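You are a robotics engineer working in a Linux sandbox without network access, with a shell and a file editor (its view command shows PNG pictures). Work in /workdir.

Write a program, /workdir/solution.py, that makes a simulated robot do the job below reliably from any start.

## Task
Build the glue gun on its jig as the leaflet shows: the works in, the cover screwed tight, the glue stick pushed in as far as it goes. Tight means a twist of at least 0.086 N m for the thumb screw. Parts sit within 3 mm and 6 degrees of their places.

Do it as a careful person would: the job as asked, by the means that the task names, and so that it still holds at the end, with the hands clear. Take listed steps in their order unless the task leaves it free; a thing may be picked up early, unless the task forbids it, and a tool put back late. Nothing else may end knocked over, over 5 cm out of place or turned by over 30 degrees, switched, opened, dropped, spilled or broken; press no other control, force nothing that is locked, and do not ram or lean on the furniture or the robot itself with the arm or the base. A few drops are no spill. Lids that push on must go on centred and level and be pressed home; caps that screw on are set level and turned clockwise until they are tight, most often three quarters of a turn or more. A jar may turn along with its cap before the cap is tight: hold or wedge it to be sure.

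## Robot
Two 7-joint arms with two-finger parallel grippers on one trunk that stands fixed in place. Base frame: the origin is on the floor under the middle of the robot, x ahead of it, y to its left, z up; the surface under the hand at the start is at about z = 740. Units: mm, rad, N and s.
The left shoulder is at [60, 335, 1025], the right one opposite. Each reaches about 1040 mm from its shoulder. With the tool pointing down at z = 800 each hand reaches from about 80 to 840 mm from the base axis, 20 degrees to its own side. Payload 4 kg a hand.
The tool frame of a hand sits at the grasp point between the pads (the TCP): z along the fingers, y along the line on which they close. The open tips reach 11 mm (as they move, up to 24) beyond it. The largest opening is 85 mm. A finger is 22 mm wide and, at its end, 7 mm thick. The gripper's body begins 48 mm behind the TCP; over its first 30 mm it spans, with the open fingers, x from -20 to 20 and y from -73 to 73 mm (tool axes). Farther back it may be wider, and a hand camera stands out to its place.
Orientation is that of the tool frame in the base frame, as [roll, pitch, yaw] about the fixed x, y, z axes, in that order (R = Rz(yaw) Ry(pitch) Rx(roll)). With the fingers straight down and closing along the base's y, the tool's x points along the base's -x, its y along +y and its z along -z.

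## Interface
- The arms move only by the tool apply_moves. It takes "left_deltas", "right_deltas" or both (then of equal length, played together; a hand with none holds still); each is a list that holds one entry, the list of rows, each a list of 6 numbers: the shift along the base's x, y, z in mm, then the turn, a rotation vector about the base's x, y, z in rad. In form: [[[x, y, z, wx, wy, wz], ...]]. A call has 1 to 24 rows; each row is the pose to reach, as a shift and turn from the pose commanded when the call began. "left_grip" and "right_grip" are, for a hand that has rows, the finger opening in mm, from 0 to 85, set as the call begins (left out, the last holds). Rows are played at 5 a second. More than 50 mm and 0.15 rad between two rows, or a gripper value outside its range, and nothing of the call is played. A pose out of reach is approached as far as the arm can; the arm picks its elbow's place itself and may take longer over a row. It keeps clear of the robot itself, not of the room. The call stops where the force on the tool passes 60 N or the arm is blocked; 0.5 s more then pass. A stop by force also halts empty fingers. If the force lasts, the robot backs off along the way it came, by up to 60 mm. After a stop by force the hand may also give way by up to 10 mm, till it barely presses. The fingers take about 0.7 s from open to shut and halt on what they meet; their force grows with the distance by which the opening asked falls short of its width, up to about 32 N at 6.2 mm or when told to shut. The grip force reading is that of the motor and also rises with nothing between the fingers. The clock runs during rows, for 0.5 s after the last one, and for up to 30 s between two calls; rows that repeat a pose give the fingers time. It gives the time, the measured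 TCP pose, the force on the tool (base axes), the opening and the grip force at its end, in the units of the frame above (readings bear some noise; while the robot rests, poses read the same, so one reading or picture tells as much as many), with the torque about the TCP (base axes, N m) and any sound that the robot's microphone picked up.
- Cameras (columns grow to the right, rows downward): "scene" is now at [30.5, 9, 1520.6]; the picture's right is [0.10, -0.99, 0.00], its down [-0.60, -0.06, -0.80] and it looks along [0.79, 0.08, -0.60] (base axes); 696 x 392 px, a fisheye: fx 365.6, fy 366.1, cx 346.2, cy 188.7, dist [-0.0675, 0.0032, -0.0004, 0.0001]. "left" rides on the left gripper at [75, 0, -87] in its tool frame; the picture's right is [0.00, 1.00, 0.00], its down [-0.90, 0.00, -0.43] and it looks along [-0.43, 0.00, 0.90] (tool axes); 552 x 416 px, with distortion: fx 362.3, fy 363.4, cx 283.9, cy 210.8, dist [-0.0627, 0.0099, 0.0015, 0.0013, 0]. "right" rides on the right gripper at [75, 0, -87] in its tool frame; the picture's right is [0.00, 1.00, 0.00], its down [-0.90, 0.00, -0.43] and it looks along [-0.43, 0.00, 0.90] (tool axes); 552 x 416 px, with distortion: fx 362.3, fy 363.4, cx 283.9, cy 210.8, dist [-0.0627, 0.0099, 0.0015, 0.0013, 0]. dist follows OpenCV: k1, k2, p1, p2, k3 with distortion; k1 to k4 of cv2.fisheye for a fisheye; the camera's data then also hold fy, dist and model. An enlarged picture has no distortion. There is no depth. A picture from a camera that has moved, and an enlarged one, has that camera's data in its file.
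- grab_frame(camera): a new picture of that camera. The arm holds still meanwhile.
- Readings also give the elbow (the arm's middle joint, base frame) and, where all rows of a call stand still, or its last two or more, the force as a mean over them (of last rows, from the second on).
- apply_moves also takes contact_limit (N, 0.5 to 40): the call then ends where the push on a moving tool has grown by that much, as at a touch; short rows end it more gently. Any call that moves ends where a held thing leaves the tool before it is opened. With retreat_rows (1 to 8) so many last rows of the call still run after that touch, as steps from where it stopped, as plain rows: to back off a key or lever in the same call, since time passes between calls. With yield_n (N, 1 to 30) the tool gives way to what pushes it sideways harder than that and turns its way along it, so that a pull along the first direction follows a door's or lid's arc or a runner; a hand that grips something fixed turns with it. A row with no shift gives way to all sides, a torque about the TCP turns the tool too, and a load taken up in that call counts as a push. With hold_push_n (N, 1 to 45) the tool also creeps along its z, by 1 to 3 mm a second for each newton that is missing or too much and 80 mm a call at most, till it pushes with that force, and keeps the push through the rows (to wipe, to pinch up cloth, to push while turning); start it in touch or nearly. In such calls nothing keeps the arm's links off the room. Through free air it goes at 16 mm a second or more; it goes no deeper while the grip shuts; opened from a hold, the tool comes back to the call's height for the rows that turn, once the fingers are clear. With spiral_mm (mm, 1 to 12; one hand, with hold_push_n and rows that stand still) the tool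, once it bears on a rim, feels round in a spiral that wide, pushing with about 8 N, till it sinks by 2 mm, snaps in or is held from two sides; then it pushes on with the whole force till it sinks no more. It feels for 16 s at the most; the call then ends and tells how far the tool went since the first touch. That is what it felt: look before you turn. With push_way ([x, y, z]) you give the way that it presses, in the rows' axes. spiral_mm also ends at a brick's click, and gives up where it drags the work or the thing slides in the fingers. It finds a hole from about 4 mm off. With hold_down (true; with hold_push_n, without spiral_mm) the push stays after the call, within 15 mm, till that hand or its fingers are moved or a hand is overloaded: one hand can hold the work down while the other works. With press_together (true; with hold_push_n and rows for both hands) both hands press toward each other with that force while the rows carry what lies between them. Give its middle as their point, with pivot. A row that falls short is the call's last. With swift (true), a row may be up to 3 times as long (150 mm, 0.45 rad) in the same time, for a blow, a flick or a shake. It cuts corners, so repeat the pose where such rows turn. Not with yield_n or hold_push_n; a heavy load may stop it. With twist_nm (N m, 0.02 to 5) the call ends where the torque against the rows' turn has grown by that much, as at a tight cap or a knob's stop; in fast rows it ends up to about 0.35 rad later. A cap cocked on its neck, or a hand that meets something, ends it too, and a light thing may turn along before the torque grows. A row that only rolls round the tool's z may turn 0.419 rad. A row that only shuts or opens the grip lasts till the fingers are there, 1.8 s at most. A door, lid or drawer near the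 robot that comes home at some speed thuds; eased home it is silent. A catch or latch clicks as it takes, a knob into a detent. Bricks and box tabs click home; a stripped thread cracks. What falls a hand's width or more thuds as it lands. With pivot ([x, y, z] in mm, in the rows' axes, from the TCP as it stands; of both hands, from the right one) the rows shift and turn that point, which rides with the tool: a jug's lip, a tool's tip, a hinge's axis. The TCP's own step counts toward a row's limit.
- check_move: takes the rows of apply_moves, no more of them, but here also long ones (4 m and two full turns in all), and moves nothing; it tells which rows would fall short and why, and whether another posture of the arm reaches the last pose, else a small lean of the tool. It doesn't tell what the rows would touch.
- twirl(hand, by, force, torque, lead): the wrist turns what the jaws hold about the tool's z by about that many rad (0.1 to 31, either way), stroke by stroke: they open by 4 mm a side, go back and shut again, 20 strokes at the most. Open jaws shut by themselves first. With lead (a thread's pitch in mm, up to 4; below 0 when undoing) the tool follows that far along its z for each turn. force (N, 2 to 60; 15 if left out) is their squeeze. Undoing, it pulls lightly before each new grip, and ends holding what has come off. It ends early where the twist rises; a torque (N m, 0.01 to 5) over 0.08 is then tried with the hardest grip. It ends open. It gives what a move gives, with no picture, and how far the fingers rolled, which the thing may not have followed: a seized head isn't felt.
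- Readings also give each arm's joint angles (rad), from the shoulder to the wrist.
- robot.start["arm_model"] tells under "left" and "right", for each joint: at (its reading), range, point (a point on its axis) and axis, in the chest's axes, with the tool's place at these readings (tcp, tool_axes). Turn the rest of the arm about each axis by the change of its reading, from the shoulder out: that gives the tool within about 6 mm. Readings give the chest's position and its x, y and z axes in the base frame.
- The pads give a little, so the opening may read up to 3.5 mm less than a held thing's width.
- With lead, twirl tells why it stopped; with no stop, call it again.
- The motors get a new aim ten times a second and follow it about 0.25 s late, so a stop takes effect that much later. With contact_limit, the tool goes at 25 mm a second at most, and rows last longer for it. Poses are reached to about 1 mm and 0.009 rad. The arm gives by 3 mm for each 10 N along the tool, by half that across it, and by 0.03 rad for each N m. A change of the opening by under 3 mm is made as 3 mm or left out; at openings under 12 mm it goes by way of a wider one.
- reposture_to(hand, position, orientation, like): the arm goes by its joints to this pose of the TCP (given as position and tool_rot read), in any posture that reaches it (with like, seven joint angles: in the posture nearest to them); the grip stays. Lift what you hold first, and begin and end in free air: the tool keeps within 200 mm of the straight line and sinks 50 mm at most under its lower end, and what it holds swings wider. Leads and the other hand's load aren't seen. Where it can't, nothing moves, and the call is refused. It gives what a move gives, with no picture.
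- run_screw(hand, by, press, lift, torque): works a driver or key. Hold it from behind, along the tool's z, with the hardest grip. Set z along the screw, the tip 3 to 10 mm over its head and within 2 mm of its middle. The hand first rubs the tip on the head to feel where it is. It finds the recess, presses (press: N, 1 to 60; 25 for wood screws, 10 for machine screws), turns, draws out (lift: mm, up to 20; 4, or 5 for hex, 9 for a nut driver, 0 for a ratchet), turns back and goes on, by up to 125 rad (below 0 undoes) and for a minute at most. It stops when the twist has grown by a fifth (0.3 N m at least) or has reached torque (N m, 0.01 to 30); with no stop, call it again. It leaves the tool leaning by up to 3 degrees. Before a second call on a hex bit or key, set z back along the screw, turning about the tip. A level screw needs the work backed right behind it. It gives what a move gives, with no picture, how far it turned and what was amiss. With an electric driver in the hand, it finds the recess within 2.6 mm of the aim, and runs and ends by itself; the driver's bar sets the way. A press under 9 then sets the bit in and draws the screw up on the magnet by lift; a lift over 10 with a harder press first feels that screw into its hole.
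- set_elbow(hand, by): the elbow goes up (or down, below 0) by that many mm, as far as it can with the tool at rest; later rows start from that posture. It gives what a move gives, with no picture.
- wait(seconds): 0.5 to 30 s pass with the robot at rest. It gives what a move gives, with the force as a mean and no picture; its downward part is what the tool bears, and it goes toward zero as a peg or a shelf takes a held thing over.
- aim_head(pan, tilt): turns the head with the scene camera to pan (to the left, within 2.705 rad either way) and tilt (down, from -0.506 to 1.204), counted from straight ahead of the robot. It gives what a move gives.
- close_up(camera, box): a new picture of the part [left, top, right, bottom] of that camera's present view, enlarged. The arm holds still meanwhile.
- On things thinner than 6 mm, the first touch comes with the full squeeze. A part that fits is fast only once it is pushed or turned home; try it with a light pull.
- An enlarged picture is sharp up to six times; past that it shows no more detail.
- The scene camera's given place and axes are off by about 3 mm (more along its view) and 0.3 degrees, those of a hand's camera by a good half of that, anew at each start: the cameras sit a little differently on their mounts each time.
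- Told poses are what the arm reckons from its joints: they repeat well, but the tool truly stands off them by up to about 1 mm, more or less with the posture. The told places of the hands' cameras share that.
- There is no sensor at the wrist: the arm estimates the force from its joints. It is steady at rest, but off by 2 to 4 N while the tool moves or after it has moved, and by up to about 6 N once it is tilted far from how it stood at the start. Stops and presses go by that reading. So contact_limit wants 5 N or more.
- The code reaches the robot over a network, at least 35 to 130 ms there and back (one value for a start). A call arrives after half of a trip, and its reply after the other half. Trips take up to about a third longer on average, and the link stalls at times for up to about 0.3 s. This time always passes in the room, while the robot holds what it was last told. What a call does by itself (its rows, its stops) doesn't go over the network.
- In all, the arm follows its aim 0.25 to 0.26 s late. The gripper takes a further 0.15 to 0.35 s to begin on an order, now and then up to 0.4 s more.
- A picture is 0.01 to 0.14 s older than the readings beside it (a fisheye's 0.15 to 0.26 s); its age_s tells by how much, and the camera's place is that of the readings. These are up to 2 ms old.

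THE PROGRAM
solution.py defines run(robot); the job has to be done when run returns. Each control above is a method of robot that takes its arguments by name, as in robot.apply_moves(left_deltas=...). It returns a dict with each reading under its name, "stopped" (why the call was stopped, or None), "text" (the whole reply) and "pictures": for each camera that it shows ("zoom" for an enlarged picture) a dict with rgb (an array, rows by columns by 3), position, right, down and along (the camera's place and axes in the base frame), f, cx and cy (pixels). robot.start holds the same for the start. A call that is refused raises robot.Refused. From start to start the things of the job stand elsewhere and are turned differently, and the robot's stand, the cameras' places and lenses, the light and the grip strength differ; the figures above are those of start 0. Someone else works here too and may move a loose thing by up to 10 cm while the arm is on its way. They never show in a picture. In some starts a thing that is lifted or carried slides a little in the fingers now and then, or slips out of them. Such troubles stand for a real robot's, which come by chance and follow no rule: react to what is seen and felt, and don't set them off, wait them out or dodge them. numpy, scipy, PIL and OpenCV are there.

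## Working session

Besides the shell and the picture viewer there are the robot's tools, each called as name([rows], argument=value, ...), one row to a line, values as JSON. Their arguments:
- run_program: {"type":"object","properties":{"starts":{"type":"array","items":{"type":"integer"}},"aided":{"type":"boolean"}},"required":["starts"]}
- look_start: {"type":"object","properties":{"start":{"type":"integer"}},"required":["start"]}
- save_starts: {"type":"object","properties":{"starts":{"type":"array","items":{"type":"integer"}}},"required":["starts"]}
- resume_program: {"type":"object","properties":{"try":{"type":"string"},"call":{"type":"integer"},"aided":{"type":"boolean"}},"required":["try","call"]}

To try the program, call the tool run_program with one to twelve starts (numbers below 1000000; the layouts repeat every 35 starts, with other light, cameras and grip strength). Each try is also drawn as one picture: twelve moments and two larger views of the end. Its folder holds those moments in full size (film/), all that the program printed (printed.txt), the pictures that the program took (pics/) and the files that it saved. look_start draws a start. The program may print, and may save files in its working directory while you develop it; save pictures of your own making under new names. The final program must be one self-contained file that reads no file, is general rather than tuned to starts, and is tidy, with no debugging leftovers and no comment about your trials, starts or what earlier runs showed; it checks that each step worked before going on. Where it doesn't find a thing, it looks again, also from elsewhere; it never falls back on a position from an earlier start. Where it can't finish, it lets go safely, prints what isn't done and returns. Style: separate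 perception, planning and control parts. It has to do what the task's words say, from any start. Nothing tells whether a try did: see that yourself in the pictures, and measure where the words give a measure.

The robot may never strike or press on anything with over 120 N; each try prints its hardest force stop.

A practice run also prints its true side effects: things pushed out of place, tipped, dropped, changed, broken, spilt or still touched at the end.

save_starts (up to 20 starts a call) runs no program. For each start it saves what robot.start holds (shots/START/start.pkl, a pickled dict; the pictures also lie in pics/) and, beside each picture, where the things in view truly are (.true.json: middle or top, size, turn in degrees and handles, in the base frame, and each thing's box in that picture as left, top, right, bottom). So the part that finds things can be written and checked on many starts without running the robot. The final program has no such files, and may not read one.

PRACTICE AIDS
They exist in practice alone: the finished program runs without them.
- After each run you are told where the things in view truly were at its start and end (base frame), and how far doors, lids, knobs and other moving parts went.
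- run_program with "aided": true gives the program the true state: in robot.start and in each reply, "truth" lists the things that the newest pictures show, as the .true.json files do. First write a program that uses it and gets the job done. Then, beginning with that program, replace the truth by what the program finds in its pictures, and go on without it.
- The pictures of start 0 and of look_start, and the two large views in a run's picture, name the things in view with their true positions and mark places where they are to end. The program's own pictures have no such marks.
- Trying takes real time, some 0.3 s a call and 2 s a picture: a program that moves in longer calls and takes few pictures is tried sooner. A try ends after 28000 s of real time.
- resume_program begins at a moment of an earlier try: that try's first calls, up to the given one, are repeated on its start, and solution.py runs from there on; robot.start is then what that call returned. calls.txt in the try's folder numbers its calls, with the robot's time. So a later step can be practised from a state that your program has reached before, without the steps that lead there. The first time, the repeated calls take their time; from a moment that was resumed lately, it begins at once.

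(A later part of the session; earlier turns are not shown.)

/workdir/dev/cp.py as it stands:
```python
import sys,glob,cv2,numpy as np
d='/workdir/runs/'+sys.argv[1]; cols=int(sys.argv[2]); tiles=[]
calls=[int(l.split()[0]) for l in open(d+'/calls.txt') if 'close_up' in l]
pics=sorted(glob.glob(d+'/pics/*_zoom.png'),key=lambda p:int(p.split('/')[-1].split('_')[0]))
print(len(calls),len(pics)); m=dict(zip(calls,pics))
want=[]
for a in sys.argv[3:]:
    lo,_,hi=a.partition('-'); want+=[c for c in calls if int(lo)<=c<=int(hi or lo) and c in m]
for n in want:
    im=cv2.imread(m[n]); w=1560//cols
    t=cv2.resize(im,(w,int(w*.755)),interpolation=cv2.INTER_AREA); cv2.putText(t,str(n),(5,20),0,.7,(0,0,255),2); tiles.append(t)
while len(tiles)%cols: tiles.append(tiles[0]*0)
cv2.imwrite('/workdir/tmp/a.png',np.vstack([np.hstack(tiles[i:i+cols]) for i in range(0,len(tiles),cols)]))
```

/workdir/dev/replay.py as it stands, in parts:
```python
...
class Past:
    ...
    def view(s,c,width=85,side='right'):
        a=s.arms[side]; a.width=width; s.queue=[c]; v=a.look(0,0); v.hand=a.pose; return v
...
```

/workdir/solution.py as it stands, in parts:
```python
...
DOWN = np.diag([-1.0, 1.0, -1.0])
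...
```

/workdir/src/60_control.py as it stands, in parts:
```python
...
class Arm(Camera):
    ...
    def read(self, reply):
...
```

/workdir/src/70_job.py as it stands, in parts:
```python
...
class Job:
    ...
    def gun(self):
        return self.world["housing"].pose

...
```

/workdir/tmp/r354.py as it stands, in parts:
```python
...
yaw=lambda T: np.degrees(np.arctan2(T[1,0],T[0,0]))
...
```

View /workdir/tmp/a.png

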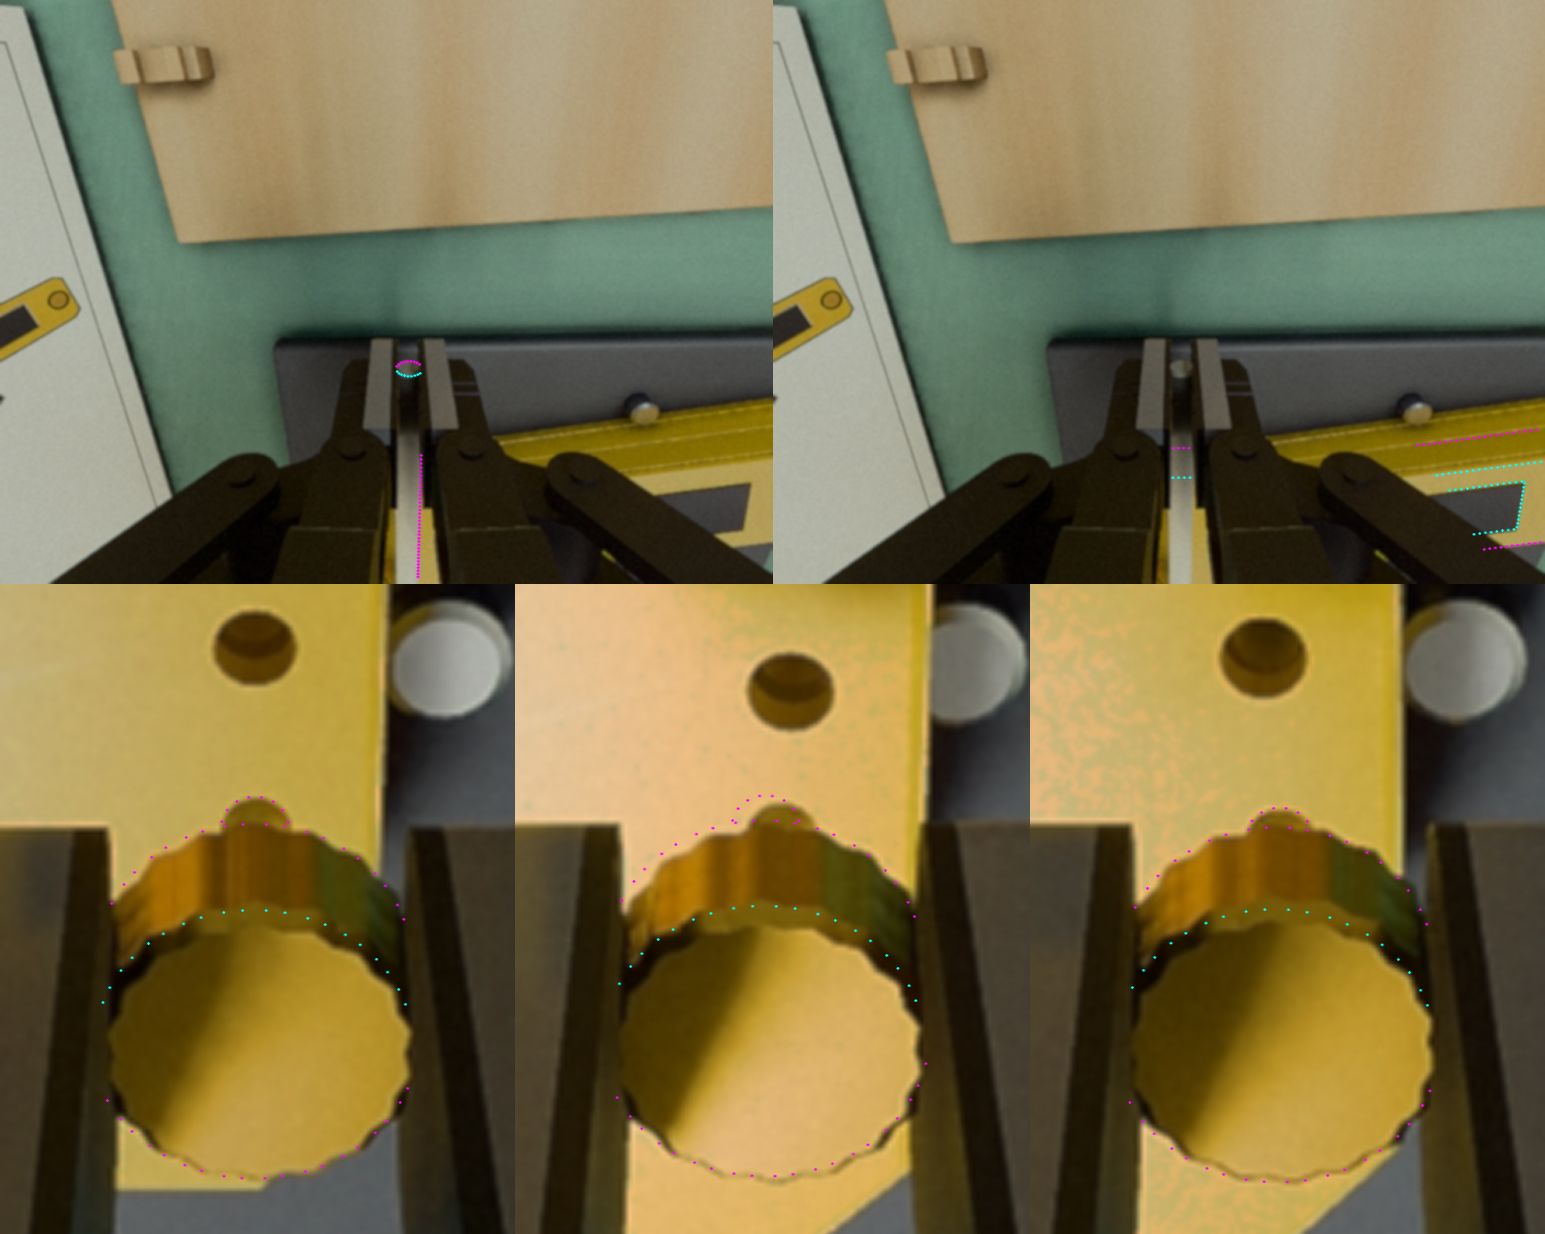

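```bash
cd /workdir
python - <<'E'
import glob,re,collections
seqs=[];th=[]
for f in sorted(glob.glob('runs/05[2-9]_*/log.txt')):
    step=None;cur=None;L=open(f).read().split('\n')
    for i,l in enumerate(L):
        if '==' in l: step=l.split('== ')[1]
        if step and 'screw' in step:
            if ' held ' in l: cur=[] if 'anchor cover' in L[i+1] else None; (cur is not None) and seqs.append((f[5:-8],step,cur))
            if ' lower ' in l and cur is not None: cur.append(float(l.split('lower ')[1].split()[0]))
            if ' error screw' in l and cur: cur.append(l.split('screw')[1][2:].strip()); cur=None
        if l.endswith(' thread'):
            j=i+1
            while ' at ' in L[j] or 'feel again' in L[j]: j+=1
            th.append((f[5:-8],sum(' at ' in x for x in L[i:j])))
print(len(seqs),collections.Counter(sum(isinstance(x,float) for x in s[2]) for s in seqs))
for s in seqs:
    if sum(isinstance(x,float) for x in s[2])>2: print(s)
print([s[2][0] for s in seqs if sum(isinstance(x,float) for x in s[2])==2])
print(len(th),collections.Counter(t[1] for t in th),[t for t in th if t[1]>4])
E
sed -n '/== the glue stick/,$p' runs/059_start150/log.txt | cut -c1-170 | head -32
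cat >> tmp/r354.py <<'E'
P=Past('064_start354')
for c in (1111,1144,1177):
    v=P.view(c,7); print(c,v.hand[:3,3],yaw(v.hand))
E
python tmp/r354.py | tail -3
```

```text
255 Counter({1: 142, 3: 44, 2: 35, 4: 18, 9: 5, 6: 5, 5: 4, 7: 2})
('052_start119', 'the screw 1', [7.72, 7.72, 7.72, 7.52, 7.52, 5.72, 4.12, 3.22, 3.12])
('052_start119', 'the screw 1', [3.27, 2.77, 3.07, 6.77, 7.17, 3.17, -1.93, '([0.3 0.5 3.9] [0. 0. 0.])'])
('052_start119', 'the screw 2', [5.98, 4.48, 3.88, 3.28, 3.08, 2.68, 2.08, 1.88, 1.68])
('052_start141', 'the screw 1', [1.76, 2.16, 1.76, -2.04, '([ 0.  -0.7  4. ] [ 0. -0. -0.])'])
('052_start141', 'the screw 2', [6.81, 6.61, -1.99, '([ 0.1 -0.5  4. ] [ 0. -0.  0.])'])
('052_start148', 'the screw 1', [1.79, 1.99, 1.89, -2.31, '([-0.4 -0.6  4. ] [ 0.  0. -0.])'])
('052_start148', 'the screw 2', [5.99, 2.39, -2.51, '([-0.4 -0.6  4.7] [ 0.  0. -0.])'])
('052_start148', 'the screw 3', [2.11, 1.91, -2.19, '([-0.6 -0.6  5.5] [0. 0. 0.])'])
('052_start156', 'the screw 3', [1.9, 6.9, -2.4, '([ 0.  -0.1  4.6] [-0.  0.  0.])'])
('052_start46', 'the screw 2', [1.26, 4.06, 4.36, -2.54, '([-0.2 -0.7  3.8] [ 0. -0. -0.])'])
('052_start52', 'the screw 3', [1.59, 2.69, 6.29, -2.21, '([-0.3 -0.8  4.6] [-0.  0.  0.])'])
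('052_start53', 'the screw 1', [6.23, 2.43, 2.43, -1.57, '([-0.3 -0.7  4. ] [-0.  0. -0.])'])
('052_start53', 'the screw 2', [6.55, 6.65, 1.75, 2.35, 2.35, -1.55, '([ 0.6 -0.5  4.1] [-0. -0.  0.])'])
('052_start53', 'the screw 3', [2.47, 2.97, 2.97, 2.77, -2.33, '([ 0.4 -0.8  5.1] [ 0. -0. -0.])'])
('052_start57', 'the screw 1', [6.34, 1.24, 1.94, -2.26, '([-0.3 -0.5  4.1] [ 0. -0.  0.])'])
('052_start76', 'the screw 1', [2.93, 8.53, -0.97, '([ 0. -0.  3.] [-0. -0.  0.])'])
('052_start82', 'the screw 3', [6.15, 6.75, -2.05, '([ 0.4 -0.7  4.7] [-0. -0. -0.])'])
('053_start106', 'the screw 2', [1.75, 3.35, 7.25, -2.15, '([ 0.  -0.   3.2] [-0.  0. -0.])'])
('053_start106', 'the screw 3', [1.7, 2.4, 6.5, 6.7, -2.7, '([-0.2 -0.8  4.8] [-0.  0. -0.])'])
('053_start73', 'the screw 1', [6.18, 1.28, -2.52, '([-0.1 -0.1  4.5] [0. 0. 0.])'])
('053_start77', 'the screw 1', [3.44, 2.84, 6.94, -1.06, '([-0.1  0.   4.3] [ 0.  0. -0.])'])
('053_start83', 'the screw 1', [3.05, 2.35, -2.55, '([0.3 0.6 3.7] [ 0.  0. -0.])'])
('053_start91', 'the screw 1', [2.05, 2.65, -1.45, '([-0.6  0.3  4. ] [-0. -0. -0.])'])
('054_start71', 'the screw 1', [2.49, 2.39, -1.61, '([-0.4 -1.   4.8] [-0.  0. -0.])'])
('054_start71', 'the screw 2', [2.11, 6.91, -1.39, '([ 0.3 -0.6  4.4] [-0.  0. -0.])'])
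('054_start72', 'the screw 2', [2.47, 6.37, 3.07, -2.03, '([ 0.3 -0.5  4.7] [ 0.  0. -0.])'])
('054_start78', 'the screw 3', [1.55, 1.55, -1.05, '([ 0.2 -0.5  3.1] [-0.  0. -0.])'])
('054_start79', 'the screw 1', [2.38, 6.28, 2.28, -1.72, '([ 0.3 -0.6  4.9] [-0.  0. -0.])'])
('054_start79', 'the screw 2', [2.46, 1.86, -1.54, '([ 0.3 -0.5  3.9] [-0. -0. -0.])'])
('054_start79', 'the screw 3', [2.4, 2.2, -1.7, '([ 0.4 -0.6  4. ] [-0. -0. -0.])'])
('054_start80', 'the screw 2', [2.11, 2.01, -2.39, '([-0.3 -0.2  3.8] [-0.  0. -0.])'])
('054_start81', 'the screw 1', [3.73, 8.03, -0.47, '([-0.  -0.   4.4] [ 0.  0. -0.])'])
('054_start85', 'the screw 1', [2.76, 2.66, 7.16, -1.54, '([-0.7 -0.3  3.9] [ 0. -0.  0.])'])
('054_start88', 'the screw 1', [2.79, 2.29, 2.79, 2.59, 2.79, -1.21, '([ 0.4 -0.6  4. ] [ 0. -0. -0.])'])
('054_start88', 'the screw 2', [2.34, 3.04, -0.96, '([ 0.5 -0.4  4.2] [-0.  0. -0.])'])
('054_start88', 'the screw 3', [2.4, 6.8, -2.1, '([ 0.4 -0.9  4.6] [0. 0. 0.])'])
('055_start105', 'the screw 1', [1.94, 2.24, 2.04, 2.04, 1.94, -1.96, '([ 0.2 -0.4  4.1] [ 0. -0.  0.])'])
('055_start108', 'the screw 1', [2.25, 2.15, -2.75, '([-0.2 -0.6  4.2] [ 0. -0.  0.])'])
('055_start108', 'the screw 2', [1.14, 1.74, -1.76, '([ 0.2 -0.5  3.9] [-0. -0. -0.])'])
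('055_start108', 'the screw 3', [2.62, 6.42, 2.72, -2.48, '([ 0.4 -0.5  4.4] [-0.  0.  0.])'])
('055_start111', 'the screw 1', [7.06, 7.26, -2.54, '([ 0.4 -0.4  4. ] [-0. -0.  0.])'])
('055_start112', 'the screw 2', [1.8, 7.2, -1.1, '([-0.  -0.4  3.9] [-0. -0. -0.])'])
('055_start44', 'the screw 2', [1.52, 1.82, 5.22, -2.38, '([ 0.4 -0.3  4. ] [-0. -0.  0.])'])
('055_start45', 'the screw 2', [1.45, 2.05, -1.35, '([-0.1 -0.1  4.6] [-0.  0.  0.])'])
('055_start47', 'the screw 1', [1.62, 1.62, -1.48, '([-0.7  0.5  3.9] [ 0.  0. -0.])'])
('055_start47', 'the screw 2', [1.93, 6.43, -1.77, '([-0.1  0.1  4.5] [ 0. -0.  0.])'])
('056_start113', 'the screw 1', [2.12, 2.52, 2.72, 2.72, -2.18, '([-0.5 -0.5  4. ] [-0. -0. -0.])'])
('056_start115', 'the screw 2', [1.34, 4.44, 6.74, 1.44, 2.14, -2.46, '([-0.3  0.7  3.8] [-0. -0. -0.])'])
('056_start118', 'the screw 2', [2.36, 2.46, 1.66, 5.46, 2.96, 3.26, 2.96, 3.96, 2.96])
('056_start118', 'the screw 2', [7.18, 2.38, -2.82, '([-0.7 -0.2  3.9] [-0.  0. -0.])'])
('056_start122', 'the screw 2', [1.7, 7.1, -1.8, '([-0.  -0.1  4.5] [-0. -0. -0.])'])
('056_start124', 'the screw 1', [6.54, 2.14, 6.14, -2.26, '([-0.6 -0.4  4. ] [-0.  0.  0.])'])
('056_start124', 'the screw 3', [1.34, 1.54, -1.96, '([-0.5 -0.5  4.3] [-0.  0.  0.])'])
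('056_start126', 'the screw 1', [1.46, 1.26, 0.46, '([-0.2 -0.8  4.1] [ 0.  0. -0.])'])
('056_start126', 'the screw 3', [2.07, 2.87, -1.13, '([ 0.  -0.   4.5] [ 0. -0.  0.])'])
('058_start140', 'the screw 2', [5.01, 5.61, -2.19, '([0.4 0.5 4.4] [ 0. -0. -0.])'])
('058_start142', 'the screw 1', [2.76, 2.06, -1.64, '([-0.2 -0.   4.3] [-0.  0. -0.])'])
('058_start144', 'the screw 1', [1.92, 7.12, 1.62, '([ 0.  -0.   2.9] [-0.  0.  0.])'])
('058_start145', 'the screw 1', [2.29, 2.19, 1.59, 2.09, -1.71, '([-0.5  0.5  3.5] [0. 0. 0.])'])
('058_start146', 'the screw 1', [1.99, 2.49, 2.09, -2.11, '([0.  0.1 3.4] [-0. -0. -0.])'])
('058_start146', 'the screw 2', [1.95, 1.75, -1.95, '([ 0.4 -1.5  4.3] [ 0.  0. -0.])'])
('058_start146', 'the screw 3', [2.84, 2.74, -2.36, '([ 0.1 -0.1  4.5] [-0. -0.  0.])'])
('058_start147', 'the screw 1', [1.87, 2.17, -1.63, '([-0.1  0.1  4.2] [-0.  0. -0.])'])
('058_start229', 'the screw 1', [1.78, 1.98, 6.18, -2.12, '([-0.5 -0.8  4.2] [-0.  0. -0.])'])
('058_start229', 'the screw 3', [1.38, 1.58, 2.18, -2.72, '([ 0.7 -0.5  4.2] [-0. -0.  0.])'])
('059_start146', 'the screw 3', [3.36, 2.96, -2.04, '([ 0.  -0.1  4.6] [-0. -0.  0.])'])
('059_start149', 'the screw 1', [2.1, 6.5, -1.9, '([-0.7 -0.7  4.8] [-0.  0.  0.])'])
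('059_start149', 'the screw 2', [5.29, 2.19, 2.09, -2.51, '([-0.   0.   3.2] [0. 0. 0.])'])
('059_start150', 'the screw 1', [2.4, 5.8, -2.0, '([-0.1 -0.8  4. ] [-0.  0. -0.])'])
('059_start150', 'the screw 2', [1.95, 2.05, -1.25, '([-0.  -0.6  4.9] [0. 0. 0.])'])
('059_start152', 'the screw 2', [5.23, 5.33, 5.13, 5.03, 0.53, 5.13, 5.23, 4.23, 0.73])
('059_start152', 'the screw 2', [4.86, 4.76, 4.76, 4.66, 4.16, 0.46, '([2.4 1.3 9.6] [-0.  0. -0.])'])
('059_start153', 'the screw 1', [6.67, 2.07, 2.07, 2.07, 5.47, 1.47, -1.83, '([-0.2 -0.6  3.5] [ 0. -0.  0.])'])
('059_start154', 'the screw 2', [6.22, 5.22, 4.82, 4.42, 3.92, 3.52, 2.82, 2.32, 1.92])
('059_start154', 'the screw 2', [6.26, 6.76, -2.04, '([ 0.4 -0.4  4.6] [ 0.  0. -0.])'])
('059_start157', 'the screw 2', [1.78, 2.38, -1.42, '([-0.1  0.1  4.5] [-0. -0. -0.])'])
('059_start158', 'the screw 2', [6.87, 6.97, -1.83, '([0.5 0.4 4.1] [-0. -0.  0.])'])
('059_start161', 'the screw 3', [1.79, 6.19, -1.71, '([-0.  -0.1  4.6] [-0. -0. -0.])'])
[2.45, 1.54, 1.42, 1.73, 1.45, 6.24, 1.18, 7.2, 1.77, 1.72, 1.65, 1.81, 1.57, 2.54, 2.18, 1.93, 3.46, 1.66, 1.51, 2.47, 2.14, 2.09, 2.0, 1.53, 1.87, 1.06, 2.0, 6.68, 2.26, 2.44, 1.83, 1.78, 2.02, 1.22, 2.21]
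83 Counter({2: 59, 3: 10, 4: 9, 8: 2, 26: 1, 5: 1, 7: 1}) [('053_start80', 26), ('054_start71', 8), ('054_start88', 8), ('055_start108', 5), ('059_start143', 7)]
1633 c739 == the glue stick
1648 c745   measure stick ok (0.69 0.95 False) at [ 799.2 -224.7  763.2] moved [ 0.5  1.1 -4.3] up (-0.00 -0.00 1.00) (n108 n109)
1648 c745  plan stick (right 7 final 5.60 17 9) 1.8s
1663 c750  pick ((0.82 101.70) (0.18 0.08)) width 6.80 
1665 c752   held ((0.78 86.46) (0.78 86.70)) [ 0.2  0.5  0.1  0.   0.1 -0.1] n110
1665 c752   anchor cover (0.70 128.03) [-0.1 -0.1  0.4] rise -0.91 
1680 c757    feel again 2 True [-1.9 -1.  -2.3]
1682 c758   bear down left [ 0.1  0.  -0.2 -0.  -0.2 -0. ] F [-13.6   2.8  25. ] tilt 11.92
1682 c758  thread
1684 c759     at [232.   -1.   31.4] F [-0.4 -2.  -0.9] 
1689 c760     at [177.8  -0.3  31.4] F [-1.2 -8.9 -2.6] 
1689 c760  drive
1690 c761     at [177.8  -0.3  31.3] F [-1.3 -9.  -2.6] 
1697 c763     at [100.2  -0.2  30.6] F [-0.8 -1.4 -2. ] stop
1699 c764     at [100.2  -0.5  30.7] F [-0.5 -3.1 -4.4] stop
1699 c764    feel again 3 True [-0.5 -3.1 -4.4]
1702 c765     at [99.9 -0.2 30.9] F [ 0.4 -3.3 -3.6] stop
1703 c766     at [100.1  -0.4  30.9] F [ 1.  -3.5 -3.3] 
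1706 c768     at [99.3 -0.6 68.4] F [-1.4 -1.3 -2.1] 
1722 c775   anchor cover (0.66 351.58) [0.3 1.9 0.5] rise -0.28 
1722 c775   measure stick ok (0.80 1.07 False) at [741.5  -8.9 766.6] moved [-0.2 -1.2  1. ] up (-0.00 -0.00 1.00) (n111 n112)
1722 c775   error stick ([ 0.3 -0.  -0.3] [ 0.   0.1 -1.2]) 
1732 c779   anchor cover (0.70 293.31) [-0.3  0.   0.1] rise -0.39 
1732 c779   measure trigger ok (0.48 1.17 False) at [687.8  24.5 764.8] moved [-0.6  2.2  0.1] up (-0.01 0.05 1.00) (n113 n114)
1732 c779   error trigger ([-0.  -0.2  0.1] [ 2.9  0.7 -6.2]) 
1732 c779  plan lever (right 15 final 3.04 3 3) 0.4s
1732 c779  swing
1745 c783     at [ -5.3 -82.7  33.6] F [ 0.3 -0.7  0. ] 
1747 c784     at [  2.1 -82.4  34.5] F [-0.6 -0.3 -1.3] 
1749 c785     at [  2.1 -82.1  71.6] F [-0.9 -0.5 -3.4] 
1756 c789   anchor cover (0.57 252.60) [ 0.1  0.6 -0. ] rise -0.88 
1756 c789   measure trigger ok (0.47 1.05 False) at [688.5  22.6 764.4] moved [ 0.6 -2.5 -0.4] up (-0.01 0.05 1.00) (n115 n116)
1111 [ 687.025 -148.596  820.934] -91.04159491233776
1144 [ 687.538 -149.231  816.889] -90.66314925670576
1177 [ 687.302 -149.452  819.224] -91.00764746623179
```

```bash
cd /workdir && sed -n 1,40p src/20_models.py; sed -n '/^def jig_shape/,/^$/p;/^def cover_shape/,/^$/p;/^def housing_shape/,/^$/p' src/20_models.py; sed -n '/^class Kind/,/^def block_kind/p' src/20_models.py; sed -n '/^def make_kinds/,+10p' src/20_models.py; sed -n '/^FIXTURES/,+2p' src/20_models.py; sed -n 131,238p src/40_survey.py; sed -n '/^def refine/,/^$/p' src/35_match.py
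```

```text
# ======================================================================================
# Models. The gun's frame: x to the rear, y away from the handle, z up from the jig
# ======================================================================================

TABLE, JIG_TOP, BOARD_TOP, RACK_TOP = 740.0, 752.0, 748.0, 16.0
FLOOR, WALL_TOP, BOSS_TOP, COVER_TOP, BORE = 4.9, 14.8, 25.5, 29.6, 14.9
OUTLINE = np.array([(-84, -14), (-58, -22), (-36, -22), (-20, -42), (22, -42), (42, -150),
                    (48, -156), (80, -150), (83, -143), (64, -36), (72, -20), (72, 14), (64, 22),
                    (-58, 22), (-84, 14)], float)
PIECES = ([0, 1, 2, 13, 14], [13, 2, 9, 10, 11, 12], [2, 3, 4, 9], [4, 5, 6, 7, 8, 9])
BOSSES = ((-26, -21.5), (28, 13.5), (62.4, -141.6))
PIN = (-4, -31)
PEGS = ((-48.5, -27), (77, -13), (24, -85), (79, -91), (64.5, -158), (-38.5, 27), (41, 27))
JIG_MIDDLE, JIG_HOLD, LEAFLET_LEAN = (-8, -62, 0), (-106, -40, 0), 29.0
HEAD, PITCH, THREAD, LET_GO = 9.0, 0.7, 4.7, 7.5
STICK_OUT, REAR_WALL, GUIDE_MOUTH, STICK_HOME = 86.0, 72.0, 62.0, -43.0
RACK_HOLES, CRADLE = ((-75, -95), (-30, -95), (15, -95)), (0, 111, 15.5)
# x, y, turn, length, width, height of the side ribs, height of the end ribs
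POCKETS = {"heater": (-60, 0, 0, 37, 21.2, 11.3, 7.1),
           "sleeve": (-27.5, 0, 0, 19, 19, 10.3, 10.3),
           "carriage": (4, 0, 0, 17, 23, 10.3, 10.3),
           "guide": (54, 0, 0, 23, 19, 10.3, 10.3),
           "pilot light": (23.5, -21, 0, 12, 12, 10.3, 10.3),
           "switch": (47, -24, 0, 19, 13, 10.3, 10.3),
           "cell": (50, -74, 10.5, 19, 66, 13.9, 13.9),
           "charging module": (58.8, -121.6, 10.5, 21, 11, 10.3, 10.3)}


def block(length, width, height, colour, radius):
    return box((-length / 2, length / 2), (-width / 2, width / 2), (-height / 2, height / 2),
               colour, radius)


def label(x, y, length, width, degrees=0.0):
    corners = np.array([(-1, -1, 0), (1, -1, 0), (1, 1, 0), (-1, 1, 0)]) * (length, width, 0) / 2
    return Mark(apply(shift(x, y) @ turn(Z, degrees), corners), Z)


def housing_shape():
    solids = [prism(OUTLINE[piece], 0, 4.3, "yellow") for piece in PIECES]
def housing_shape():
    solids = [prism(OUTLINE[piece], 0, 4.3, "yellow") for piece in PIECES]
    walls = [(OUTLINE[i], OUTLINE[(i + 1) % 15]) for i in range(15) if i not in (3, 10, 14)]
    walls += [(OUTLINE[10], (72, -5)), ((72, 5), OUTLINE[11]),
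              (OUTLINE[14], (-84, 8)), ((-84, -8), OUTLINE[0])]
    for start, end in walls:
        dx, dy = np.subtract(end, start)
        frame = shift(*start) @ turn(Z, np.degrees(np.arctan2(dy, dx)))
        solids.append(box((0, np.hypot(dx, dy)), (0, 2.3), (3, WALL_TOP), "yellow", 0.45, frame))
    for x, y, degrees, length, width, sides, ends in POCKETS.values():
        frame, a, b = shift(x, y) @ turn(Z, degrees), length / 2, width / 2
        for xs, ys, top in (((-a, a), (b, b + 2), sides), ((-a, a), (-b - 2, -b), sides),
                            ((a, a + 2), (-b - 2, b + 2), ends),
                            ((-a - 2, -a), (-b - 2, b + 2), ends)):
            solids.append(box(xs, ys, (3, top), "yellow", 0.45, frame))
    solids += [rod((x, y, 1), (x, y, BOSS_TOP), 9.2, "yellow") for x, y in BOSSES]
    solids += [rod((*PIN, 1), (*PIN, 23.9), 5.1, "yellow"),
               rod((*PIN, 23.9), (*PIN, 24.7), 5.1, "yellow", end_diameter=3.6)]
    return Shape(solids, [hole((x, y, BOSS_TOP), Z, 4.2) for x, y in BOSSES], 2.0)

def jig_shape():
    return Shape([box((-123, 107), (-172, 48), (-12, 0), "slate", 2.2)]
                 + [rod((x, y, 0), (x, y, 8), 10, "steel", sides=12) for x, y in PEGS], (), 6.0)

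def cover_shape():
    marks = [hole((x, y, 0), Z, 5.3) for x, y in BOSSES]
    marks += [hole((23.5, -21, 0), Z, 8.7), label(47, -24, 10.8, 10.8), label(-10, 4, 40, 13),
              label(52.5, -87.1, 24, 66, 10.5)]
    marks += [label(-70 + 6 * i, 0, 2, 16, -15) for i in range(5)]
    solids = [prism(OUTLINE[piece], WALL_TOP - COVER_TOP, 0, "yellow", 1.0) for piece in PIECES]
    return Shape(solids, marks, 2.0)

class Kind:
    """A sort of thing.

    symmetries are the turns that leave it the same; rests are the directions in its frame
    that point up when it lies on a flat top; with one of the topples up, it can be let go to
    tip into the nearest rest; a round thing has an axis.
    """

    def __init__(self, name, shape, symmetries=(np.eye(4),), rests=(Z,), grips=(), axis=None,
                 topples=()):
        self.name, self.shape, self.grips, self.axis = name, shape, grips, axis
        self.symmetries = np.array(symmetries)
        self.rests = [tipped(unit(up), Z) for up in rests]
        self.topples = [tipped(unit(up), Z) for up in topples]

    def resting(self, T, height):
        """T raised or lowered until the part stands on a top at that height."""
        return moved(T, (height - self.shape.bottom(T)) * Z)

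    def nearest(self, T, goal):
        """The pose that looks like T and is turned least from the goal."""
        poses = T @ self.symmetries
        T = poses[np.argmax((poses[:, :3, :3] * goal[:3, :3]).sum((1, 2)))]
        if self.axis is None:
            return T
        return T @ pose(rot(self.axis * (rot_vector(T[:3, :3].T @ goal[:3, :3]) @ self.axis)))

    def rolled(self, T):
        """The pose that looks like T in which a round thing has a level direction across it."""
        if self.axis is None or abs(T[2, :3] @ self.axis) > 0.98:
            return T
        return T @ tipped(np.roll(self.axis, 1), unit(np.cross(T[2, :3], self.axis)))


def block_kind(name, shape, size, radius):
def make_kinds():
    return {kind.name: kind for kind in (
        Kind("jig", jig_shape()),
        Kind("housing", housing_shape()),
        Kind("leaflet", leaflet_shape()),
        Kind("left board", left_board_shape()),
        Kind("right board", right_board_shape()),
        block_kind("sleeve", bored_block_shape(18, 18, "red"), (18, 18, 20), 1.5),
        Kind("heater", heater_shape(), turns(X, 4), [Z], block_grips(36, 20, 20, 3)[:1]),
        block_kind("guide", bored_block_shape(22, 18, "black"), (22, 18, 20), 1.5),
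        block_kind("carriage", bored_block_shape(16, 22, "white"), (16, 22, 20), 1.5),
FIXTURES = ("jig", "housing", "leaflet", "left board", "right board")
LARGE = (*FIXTURES, "cover")
# The bored blocks are nearly cubes: these turns hardly change their outline.
def find_large(thing, floor, spots, span, rivals, world, wide, look):
    """Find a large thing within span of the spots but off its rivals, and measure it enlarged."""
    kind, best, results = thing.kind, [], []
    shunned = [t.centre for t in world.known() if t.name in rivals]
    found = [(score, T) for spot in spots
             for score, T in match(kind, [wide], spot, span, [floor], attitudes(kind, wide.cell))
             if all(np.linalg.norm(apply(T, kind.shape.centre) - point) > 90 for point in shunned)]
    for score, T in sorted(found, key=lambda item: -item[0]):
        if score > 0.6 * max(item[0] for item in found) and all(max(gap(T, P)) > 20 for P in best):
            best.append(T)
    for T in best[:3] + thing.guesses[:1]:
        centre = apply(T, kind.shape.centre)
        view, others = look(centre, 1.15 * kind.shape.reach), world.blockers(thing, centre)
        flat, ray = refine(kind, T, [view], 12, 3, 4, others), centre - view.eye
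        share, length = evidence(kind.shape, flat, [view], others)
        results.append((length, moved(flat, ray * (floor - kind.shape.bottom(flat)) / ray[2])))
        if share < 0.45 and thing.name not in FIXTURES:
            T = match(kind, [Cues(view, centre, 2.5)], centre, 35, FLOORS[::2], leanings(T))[0][1]
            T = fit(kind.shape, T, [view], (8, 8, 8, 0.1, 0.1, 0.1), (4, *FAR_REACHES))
            results.append((evidence(kind.shape, T, [view])[1], T))
    thing.guesses = [T for length, T in sorted(results, key=lambda item: -item[0]) if length > 0]
    thing.pose = next(iter(thing.guesses), None)


def find_fixtures(world, wide, look):
    """Find the housing on its jig, the cover, the boards and the leaflet."""
    cues = Cues(wide, wide.cast(wide.middle, TABLE), 4.0)

    def search(name, floor, rivals, spots=None, span=40):
        if world[name].pose is None:
            if spots is None:
                spots = [spot for _, spot in cues.spots(KINDS[name], floor) if world.in_reach(spot)]
            find_large(world[name], floor, spots, span, rivals, world, cues, look)

    search("housing", JIG_TOP, ["cover"])
    if world["jig"].pose is None:
        world["jig"].pose = world["housing"].pose
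    everywhere = np.array(list(itertools.product((460, 700), range(-480, 481, 240), [BOARD_TOP])))
    search("cover", BOARD_TOP, ["housing"], everywhere, 124)
    search("right board", TABLE, ["jig", "left board"])
    search("left board", TABLE, ["jig", "right board"])
    search("leaflet", TABLE, [], [world.middle + (260, 0, 100)], 160)


def find_clutter(world, wide):
    """Mounds that stand for the large things on the table that are no part of the job."""
    cell, mounds = 5.0, []
    points = grid(np.arange(330, 950, cell), np.arange(-700, 700, cell), TABLE)
    covered = colour_maps(wide.sample(wide.light, points))["table"] < 0.3
    known = [(t.shape, t.pose, 8.0) for t in world.known()]
    covered &= wide.sees(points.reshape(-1, 3), known).reshape(covered.shape)
    depth = cell * cv2.distanceTransform(covered.astype(np.uint8), cv2.DIST_L2, 5)
    for least, rim, height in ((35, 35, 50), (45, 20, 125)):
        count, labels = cv2.connectedComponents((depth > least).astype(np.uint8))
        for k in range(1, count):
            grown = np.vstack(points[labels == k][:, None] + circle(0 * Z, Z, 2 * rim, 8))[:, :2]
            mound = prism(grown[ConvexHull(grown).vertices], TABLE, TABLE + height, "table")
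            mounds.append((Shape([mound], (), 1000), np.eye(4)))
    return mounds


def sightings(world, parts, views):
    """Scored poses of whatever looks like one of the parts, by its colours and then its edges."""
    bodies, found = world.bodies(*parts), []
    relief = Relief(bodies, 0.0)
    hiding = [(t.shape, t.pose, -1.0) for t in world.known(*parts)
              if t.name in ("leaflet", "cover", "housing")]
    cues = [Cues(view, view.cast(view.size / 2, BOARD_TOP), 1.2, bodies) for view in views]
    for kind, count in Counter(part.kind for part in parts).items():
        likely = [(9.0, apply(world["right board"].pose, CRADLE))] * (kind.name == "stick")
        spots = [(response, spot, c) for c in cues
                 for response, spot in c.spots(kind, BOARD_TOP) + likely
                 if world.in_reach(spot) and relief.under(spot) < CRUISE - 25
                 and c.view.frames(spot) and c.view is min(views, key=lambda v: v.off_centre(spot))]
        for _, spot, c in sorted(spots, key=lambda item: -item[0])[:4 + 3 * count]:
            span = 8 + 0.5 * kind.shape.reach
            for _, T in match(kind, [c], spot, span, [BOARD_TOP], attitudes(kind, c.cell))[:2]:
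                T = relief.settled(kind, T, c.view.eye)
                T = fit(kind.shape, T, [c.view], (2, 2, 0.01, 1e-4, 1e-4, 0.1), (2, 1.5, 1, 1))
                if world.in_reach(apply(T, kind.shape.centre)):
                    found.append((c.votes(kind.shape, T, hiding).item(), kind, T))
    return [item for item in found if item[0] > 0.5 * item[1].shape.reach]


def find_parts(world, parts, batches):
    """Give each of the parts its likeliest poses in batches of views; no two share a place."""
    found = [item for views in batches for item in sightings(world, parts, views)]
    for part in parts:
        part.pose, part.sure, part.guesses = None, False, []
    for _, kind, T in sorted(found, key=lambda item: -item[0]):
        if not world.taken(kind.shape, T):
            wanted = [part for part in parts if part.kind is kind]
            for part in [part for part in wanted if part.pose is None][:1] or wanted:
                if all(gap(T, P)[0] > 12 for P in part.guesses):
                    part.guesses.append(T)
                    part.pose = part.guesses[0]
    find_parts.found = found  # DBG


def colour_share(shape, T, cues, others):
    """The share of a shape's outline that has its colour on the inside."""
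    shares = []
    for c in cues:
        trace = Trace(c.view, shape, T, others)
        inside = np.round(c.place(trace.points - 1.5 * trace.side)).astype(int) + c.BORDER
        tints = np.array([c.layer(s.colour) for s in shape.solids])[trace.owner]
        shares.extend(c.maps[tints, inside[:, 1], inside[:, 0]][trace.outline])
    return np.mean(shares) if shares else 0.0
def refine(kind, T, views, span, degrees, rise, others=()):
    """Measure a thing that has shifted by up to span, and turned a little, from the pose T."""
    shape, centre = kind.shape, apply(T, kind.shape.centre)
    cell = np.clip(shape.reach / 90, 0.8, 1.5)
    count = int(np.radians(degrees) * shape.reach / (2 * cell) + 0.5)
    turned = [turn(Z, degrees * i / max(count, 1)) @ T for i in range(-count, count + 1)]
    cues = [Cues(view, centre, cell) for view in views]
    T = match(kind, cues, centre, span, [shape.bottom(T)], turned, others)[0][1]
    spread = (2, 2, rise, 1e-3, 1e-3, 3 / shape.reach)
    return fit(shape, T, views, spread, (3, *NEAR_REACHES), others, 0.3 * (len(views) - 1))
```

```bash
cd /workdir && for r in $(ls runs | cut -d_ -f1 | uniq | awk '$1>=33 && $1<=52'); do d=$(ls -d runs/${r}_* | head -1); echo $r $(ls -d runs/${r}_* | wc -l) $(grep -o '"screw": \(Entry\)\?([^)]*)\|"screw": [0-9.]*' $d/solution.py | tr '\n' ' ') $(grep -o 'LET_GO = .*' $d/solution.py); done
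python - <<'E'
import glob,re,collections
seqs=[]
for f in sorted(glob.glob('runs/0[345]*/log.txt')):
    step=None;cur=None;L=open(f).read().split('\n')
    for i,l in enumerate(L):
        if '== ' in l: step=l.split('== ')[1]
        if step and 'screw' in step:
            if ' held ' in l: cur=[] if 'anchor cover' in L[i+1] else None
            if ' lower ' in l and cur is not None: cur.append(float(l.split('lower ')[1].split()[0]))
            if 'LAY DOWN' in l and cur: cur.append('LAY'+l.split('DOWN')[1])
            if ' measure screw' in l and cur:
                if isinstance(cur[-1],float) and cur[-1]>0 and not any(isinstance(c,str) for c in cur):
                    nxt=[]
                    for m in L[i:i+60]:
                        if '== ' in m: break
                        if 'error screw' in m: nxt.append(m.split('([')[1].split(']')[0])
                        if 'FAILED' in m or 'NOTFOUND' in m or ' plan ' in m: nxt.append(m.split()[2])
                    print(f[5:-8],step[-1],cur,nxt)
                cur=None
E
```

```text
033 1 "screw": 6.5
034 1 "screw": 6.5
035 1 "screw": 6.5
036 1 "screw": 6.5
037 6 "screw": 7.3
038 8 "screw": (3.5, 7.3)
039 12 "screw": (0.6, 4.0) LET_GO = 9.0, 0.7, 4.7, 7.5
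040 8 "screw": Entry(0.5, 5.4, 9.0, 0.7) LET_GO = 9.0, 0.7, 4.7, 7.5
041 12 "screw": Entry(0.5, 5.4, 9.0, 0.7, 2.1) LET_GO = 9.0, 0.7, 4.7, 7.5
042 12 "screw": Entry(0.5, 5.4, 9.0, 0.7, 2.1) LET_GO = 9.0, 0.7, 4.7, 7.5
043 1 "screw": Entry(0.5, 5.4, 9.0, 0.7, 2.1) LET_GO = 9.0, 0.7, 4.7, 7.5
044 1 "screw": Entry(0.5, 5.4, 9.0, 0.7, 2.1) LET_GO = 9.0, 0.7, 4.7, 7.5
045 12 "screw": Entry(0.5, 5.4, 9.0, 0.7, 2.1) LET_GO = 9.0, 0.7, 4.7, 7.5
050 4 "screw": Entry(0.5, 5.4, 9.0, 0.7, 2.1) LET_GO = 9.0, 0.7, 4.7, 7.5
051 2 "screw": Entry(0.5, 5.4, 9.0, 0.7, 2.1) LET_GO = 9.0, 0.7, 4.7, 7.5
052 12 "screw": Entry(0.5, 5.4, 9.0, 0.7, 2.1) LET_GO = 9.0, 0.7, 4.7, 7.5
037_start14 1 [9.15, 4.95] ['measure', 'plan', 'plan', 'measure', 'plan', 'measure', 'plan']
037_start4 1 [5.4] ['-8.1 -8.   0.7', 'plan', 'measure', 'plan', 'plan', 'plan', 'plan']
037_start4 1 [2.4] ['measure', 'plan', 'plan', 'plan', 'plan']
038_start0 1 [0.05] [' 0.4 -0.7 -0.8', ' 0.6  0.2 -4.3']
038_start14 3 [10.0, 5.6, 1.5] ['-0.6 -0.7  0.4', '-0.7 -0.7 -4.1']
038_start19 1 [1.21] [' 0.4  0.2 -0.4', ' 0.3 -0.  -3.8']
038_start19 2 [4.07, 0.07] [' 0.5  0.1 -0.4', ' 0.6 -0.  -3.9']
038_start4 1 [9.7, 9.6, 4.9] ['-7.6  0.8  2.3', 'plan', ' 3.6  4.  -0.3', 'plan', 'plan', '-7.7 -0.2  2. ', 'plan', 'PICK', '-7.6 -0.3  2. ', 'plan', '7.6 3.  3.5', 'plan', ' 0.3  0.5 -0.3']
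038_start4 1 [7.51, 7.51, 6.91] [' 3.6  4.  -0.3', 'plan', 'plan', '-7.7 -0.2  2. ', 'plan', 'PICK', '-7.6 -0.3  2. ', 'plan', '7.6 3.  3.5', 'plan', ' 0.3  0.5 -0.3', '-0.2  0.6 -4.4']
038_start4 1 [0.2] ['plan', '-7.7 -0.2  2. ', 'plan', 'PICK', '-7.6 -0.3  2. ', 'plan', '7.6 3.  3.5', 'plan', ' 0.3  0.5 -0.3', '-0.2  0.6 -4.4']
038_start4 1 [10.12, 9.82, 5.32] ['-7.7 -0.2  2. ', 'plan', 'PICK', '-7.6 -0.3  2. ', 'plan', '7.6 3.  3.5', 'plan', ' 0.3  0.5 -0.3', '-0.2  0.6 -4.4']
038_start4 1 [2.31] ['7.6 3.  3.5', 'plan', ' 0.3  0.5 -0.3', '-0.2  0.6 -4.4']
038_start4 1 [0.81] [' 0.3  0.5 -0.3', '-0.2  0.6 -4.4']
038_start8 1 [4.21, 3.81, 4.11] [' 0.8 -2.9 -0.6', 'plan', '-1.7 -1.4  6.9', 'plan', 'PICK', '-5.   2.8  6.9', 'plan', '-1.8 -1.7  6.8', 'plan', '-0.7 -1.5  6.7', 'plan']
038_start8 1 [7.12, 6.72, 6.62] ['-1.7 -1.4  6.9', 'plan', 'PICK', '-5.   2.8  6.9', 'plan', '-1.8 -1.7  6.8', 'plan', '-0.7 -1.5  6.7', 'plan', '-1.4 -1.4  7. ', 'plan']
038_start8 1 [7.6, 7.4, 7.6] ['-1.8 -1.7  6.8', 'plan', '-0.7 -1.5  6.7', 'plan', '-1.4 -1.4  7. ', 'plan', 'PICK', '-9.3  1.1  6.6', 'plan', '-0.4  2.9  7.8', 'plan']
038_start8 1 [7.42, 7.42, 7.32] ['-0.7 -1.5  6.7', 'plan', '-1.4 -1.4  7. ', 'plan', 'PICK', '-9.3  1.1  6.6', 'plan', '-0.4  2.9  7.8', 'plan', ' 3.9 -0.3  0.1', 'plan', '-2.6 -2.7  8.1', 'plan']
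038_start8 1 [7.39, 7.29, 7.09] ['-1.4 -1.4  7. ', 'plan', 'PICK', '-9.3  1.1  6.6', 'plan', '-0.4  2.9  7.8', 'plan', ' 3.9 -0.3  0.1', 'plan', '-2.6 -2.7  8.1', 'plan', '-6.4 -2.4 10. ', 'plan']
038_start8 1 [8.33, 8.53, 8.73] ['-0.4  2.9  7.8', 'plan', ' 3.9 -0.3  0.1', 'plan', '-2.6 -2.7  8.1', 'plan', '-6.4 -2.4 10. ', 'plan']
038_start8 1 [0.78] [' 3.9 -0.3  0.1', 'plan', '-2.6 -2.7  8.1', 'plan', '-6.4 -2.4 10. ', 'plan']
038_start8 1 [9.15, 7.05, 5.85] ['-2.6 -2.7  8.1', 'plan', '-6.4 -2.4 10. ', 'plan']
038_start8 1 [8.47, 6.17, 5.17] ['-6.4 -2.4 10. ', 'plan']
039_start1 2 [2.56, 2.56, 2.56] ['-7.1 -4.8  7.2', 'plan', '-6.7 -5.4  7.1', 'plan', '-6.9 -5.6  7.1', 'plan', '-7.  -5.3  7.2', 'plan', '-6.4 -4.8  7.2', 'plan', ' 0.1 -0.6  5.3', ' 0.1 -0.3  0.5']
039_start1 2 [2.36, 2.36, 2.36] ['-6.7 -5.4  7.1', 'plan', '-6.9 -5.6  7.1', 'plan', '-7.  -5.3  7.2', 'plan', '-6.4 -4.8  7.2', 'plan', ' 0.1 -0.6  5.3', ' 0.1 -0.3  0.5']
039_start1 2 [2.13, 2.23, 2.23] ['-6.9 -5.6  7.1', 'plan', '-7.  -5.3  7.2', 'plan', '-6.4 -4.8  7.2', 'plan', ' 0.1 -0.6  5.3', ' 0.1 -0.3  0.5']
039_start1 2 [2.63, 2.63, 2.53] ['-7.  -5.3  7.2', 'plan', '-6.4 -4.8  7.2', 'plan', ' 0.1 -0.6  5.3', ' 0.1 -0.3  0.5']
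039_start1 2 [6.83, 6.43, 2.43] ['-6.4 -4.8  7.2', 'plan', ' 0.1 -0.6  5.3', ' 0.1 -0.3  0.5']
039_start14 1 [8.42] ['measure', 'plan', 'plan', '-2.5 -0.6  4.2', '-0.  -0.1  0.2']
039_start14 1 [6.58, 1.88, 1.38] ['-2.5 -0.6  4.2', '-0.  -0.1  0.2']
039_start15 2 [6.36, 2.26, 2.16] ['-7.6 -5.7  7.2', 'plan', 'plan', '-0.7 -0.1  5.3', '-0.2 -0.1  1.1']
039_start2 2 [3.22, 3.12, 3.22] ['-2.4 -7.7  7.9', 'plan', '-7.6 -6.9  6.6', 'plan', '-0.7 -0.5  4.8', '-0.6 -0.4  0.4']
039_start2 2 [5.59, 1.59, 1.59] ['-7.6 -6.9  6.6', 'plan', '-0.7 -0.5  4.8', '-0.6 -0.4  0.4']
039_start6 1 [1.31, 0.81, 1.41] ['-7.7 -4.6  7.4', 'plan', '0.1 0.1 4.8', '0.1 1.  0.4']
039_start6 1 [1.86, 1.56, 1.46] ['0.1 0.1 4.8', '0.1 1.  0.4']
039_start8 2 [5.28, 1.68, 1.68] ['measure', 'plan', 'plan', 'measure', 'plan', 'plan', '-0.5  0.3  4.9']
039_start8 2 [5.72, 5.72, 0.72] ['-0.5  0.3  4.9']
040_start5 2 [1.93, 4.93, 4.83, 0.43] ['1.3 2.  5.1']
042_start21 2 [1.69, 0.39] ['-0.5 -0.1  4.8', '-0.2 -0.  -0.1']
055_start51 1 [0.29] ['-0.1  0.1  3.1', '-0.4  1.5 -0.3', '-0.7  0.4  0.2']
056_start126 1 [1.46, 1.26, 0.46] ['-0.2 -0.8  4.1', '-0.7 -0.8 -0.5']
059_start152 2 [4.86, 4.76, 4.76, 4.66, 4.16, 0.46] ['2.4 1.3 9.6', '-0.8 -0.3 -0.2']
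059_start152 3 [0.47] [' 0.  -0.   4.6', ' 0.  -0.1  0.4']
```

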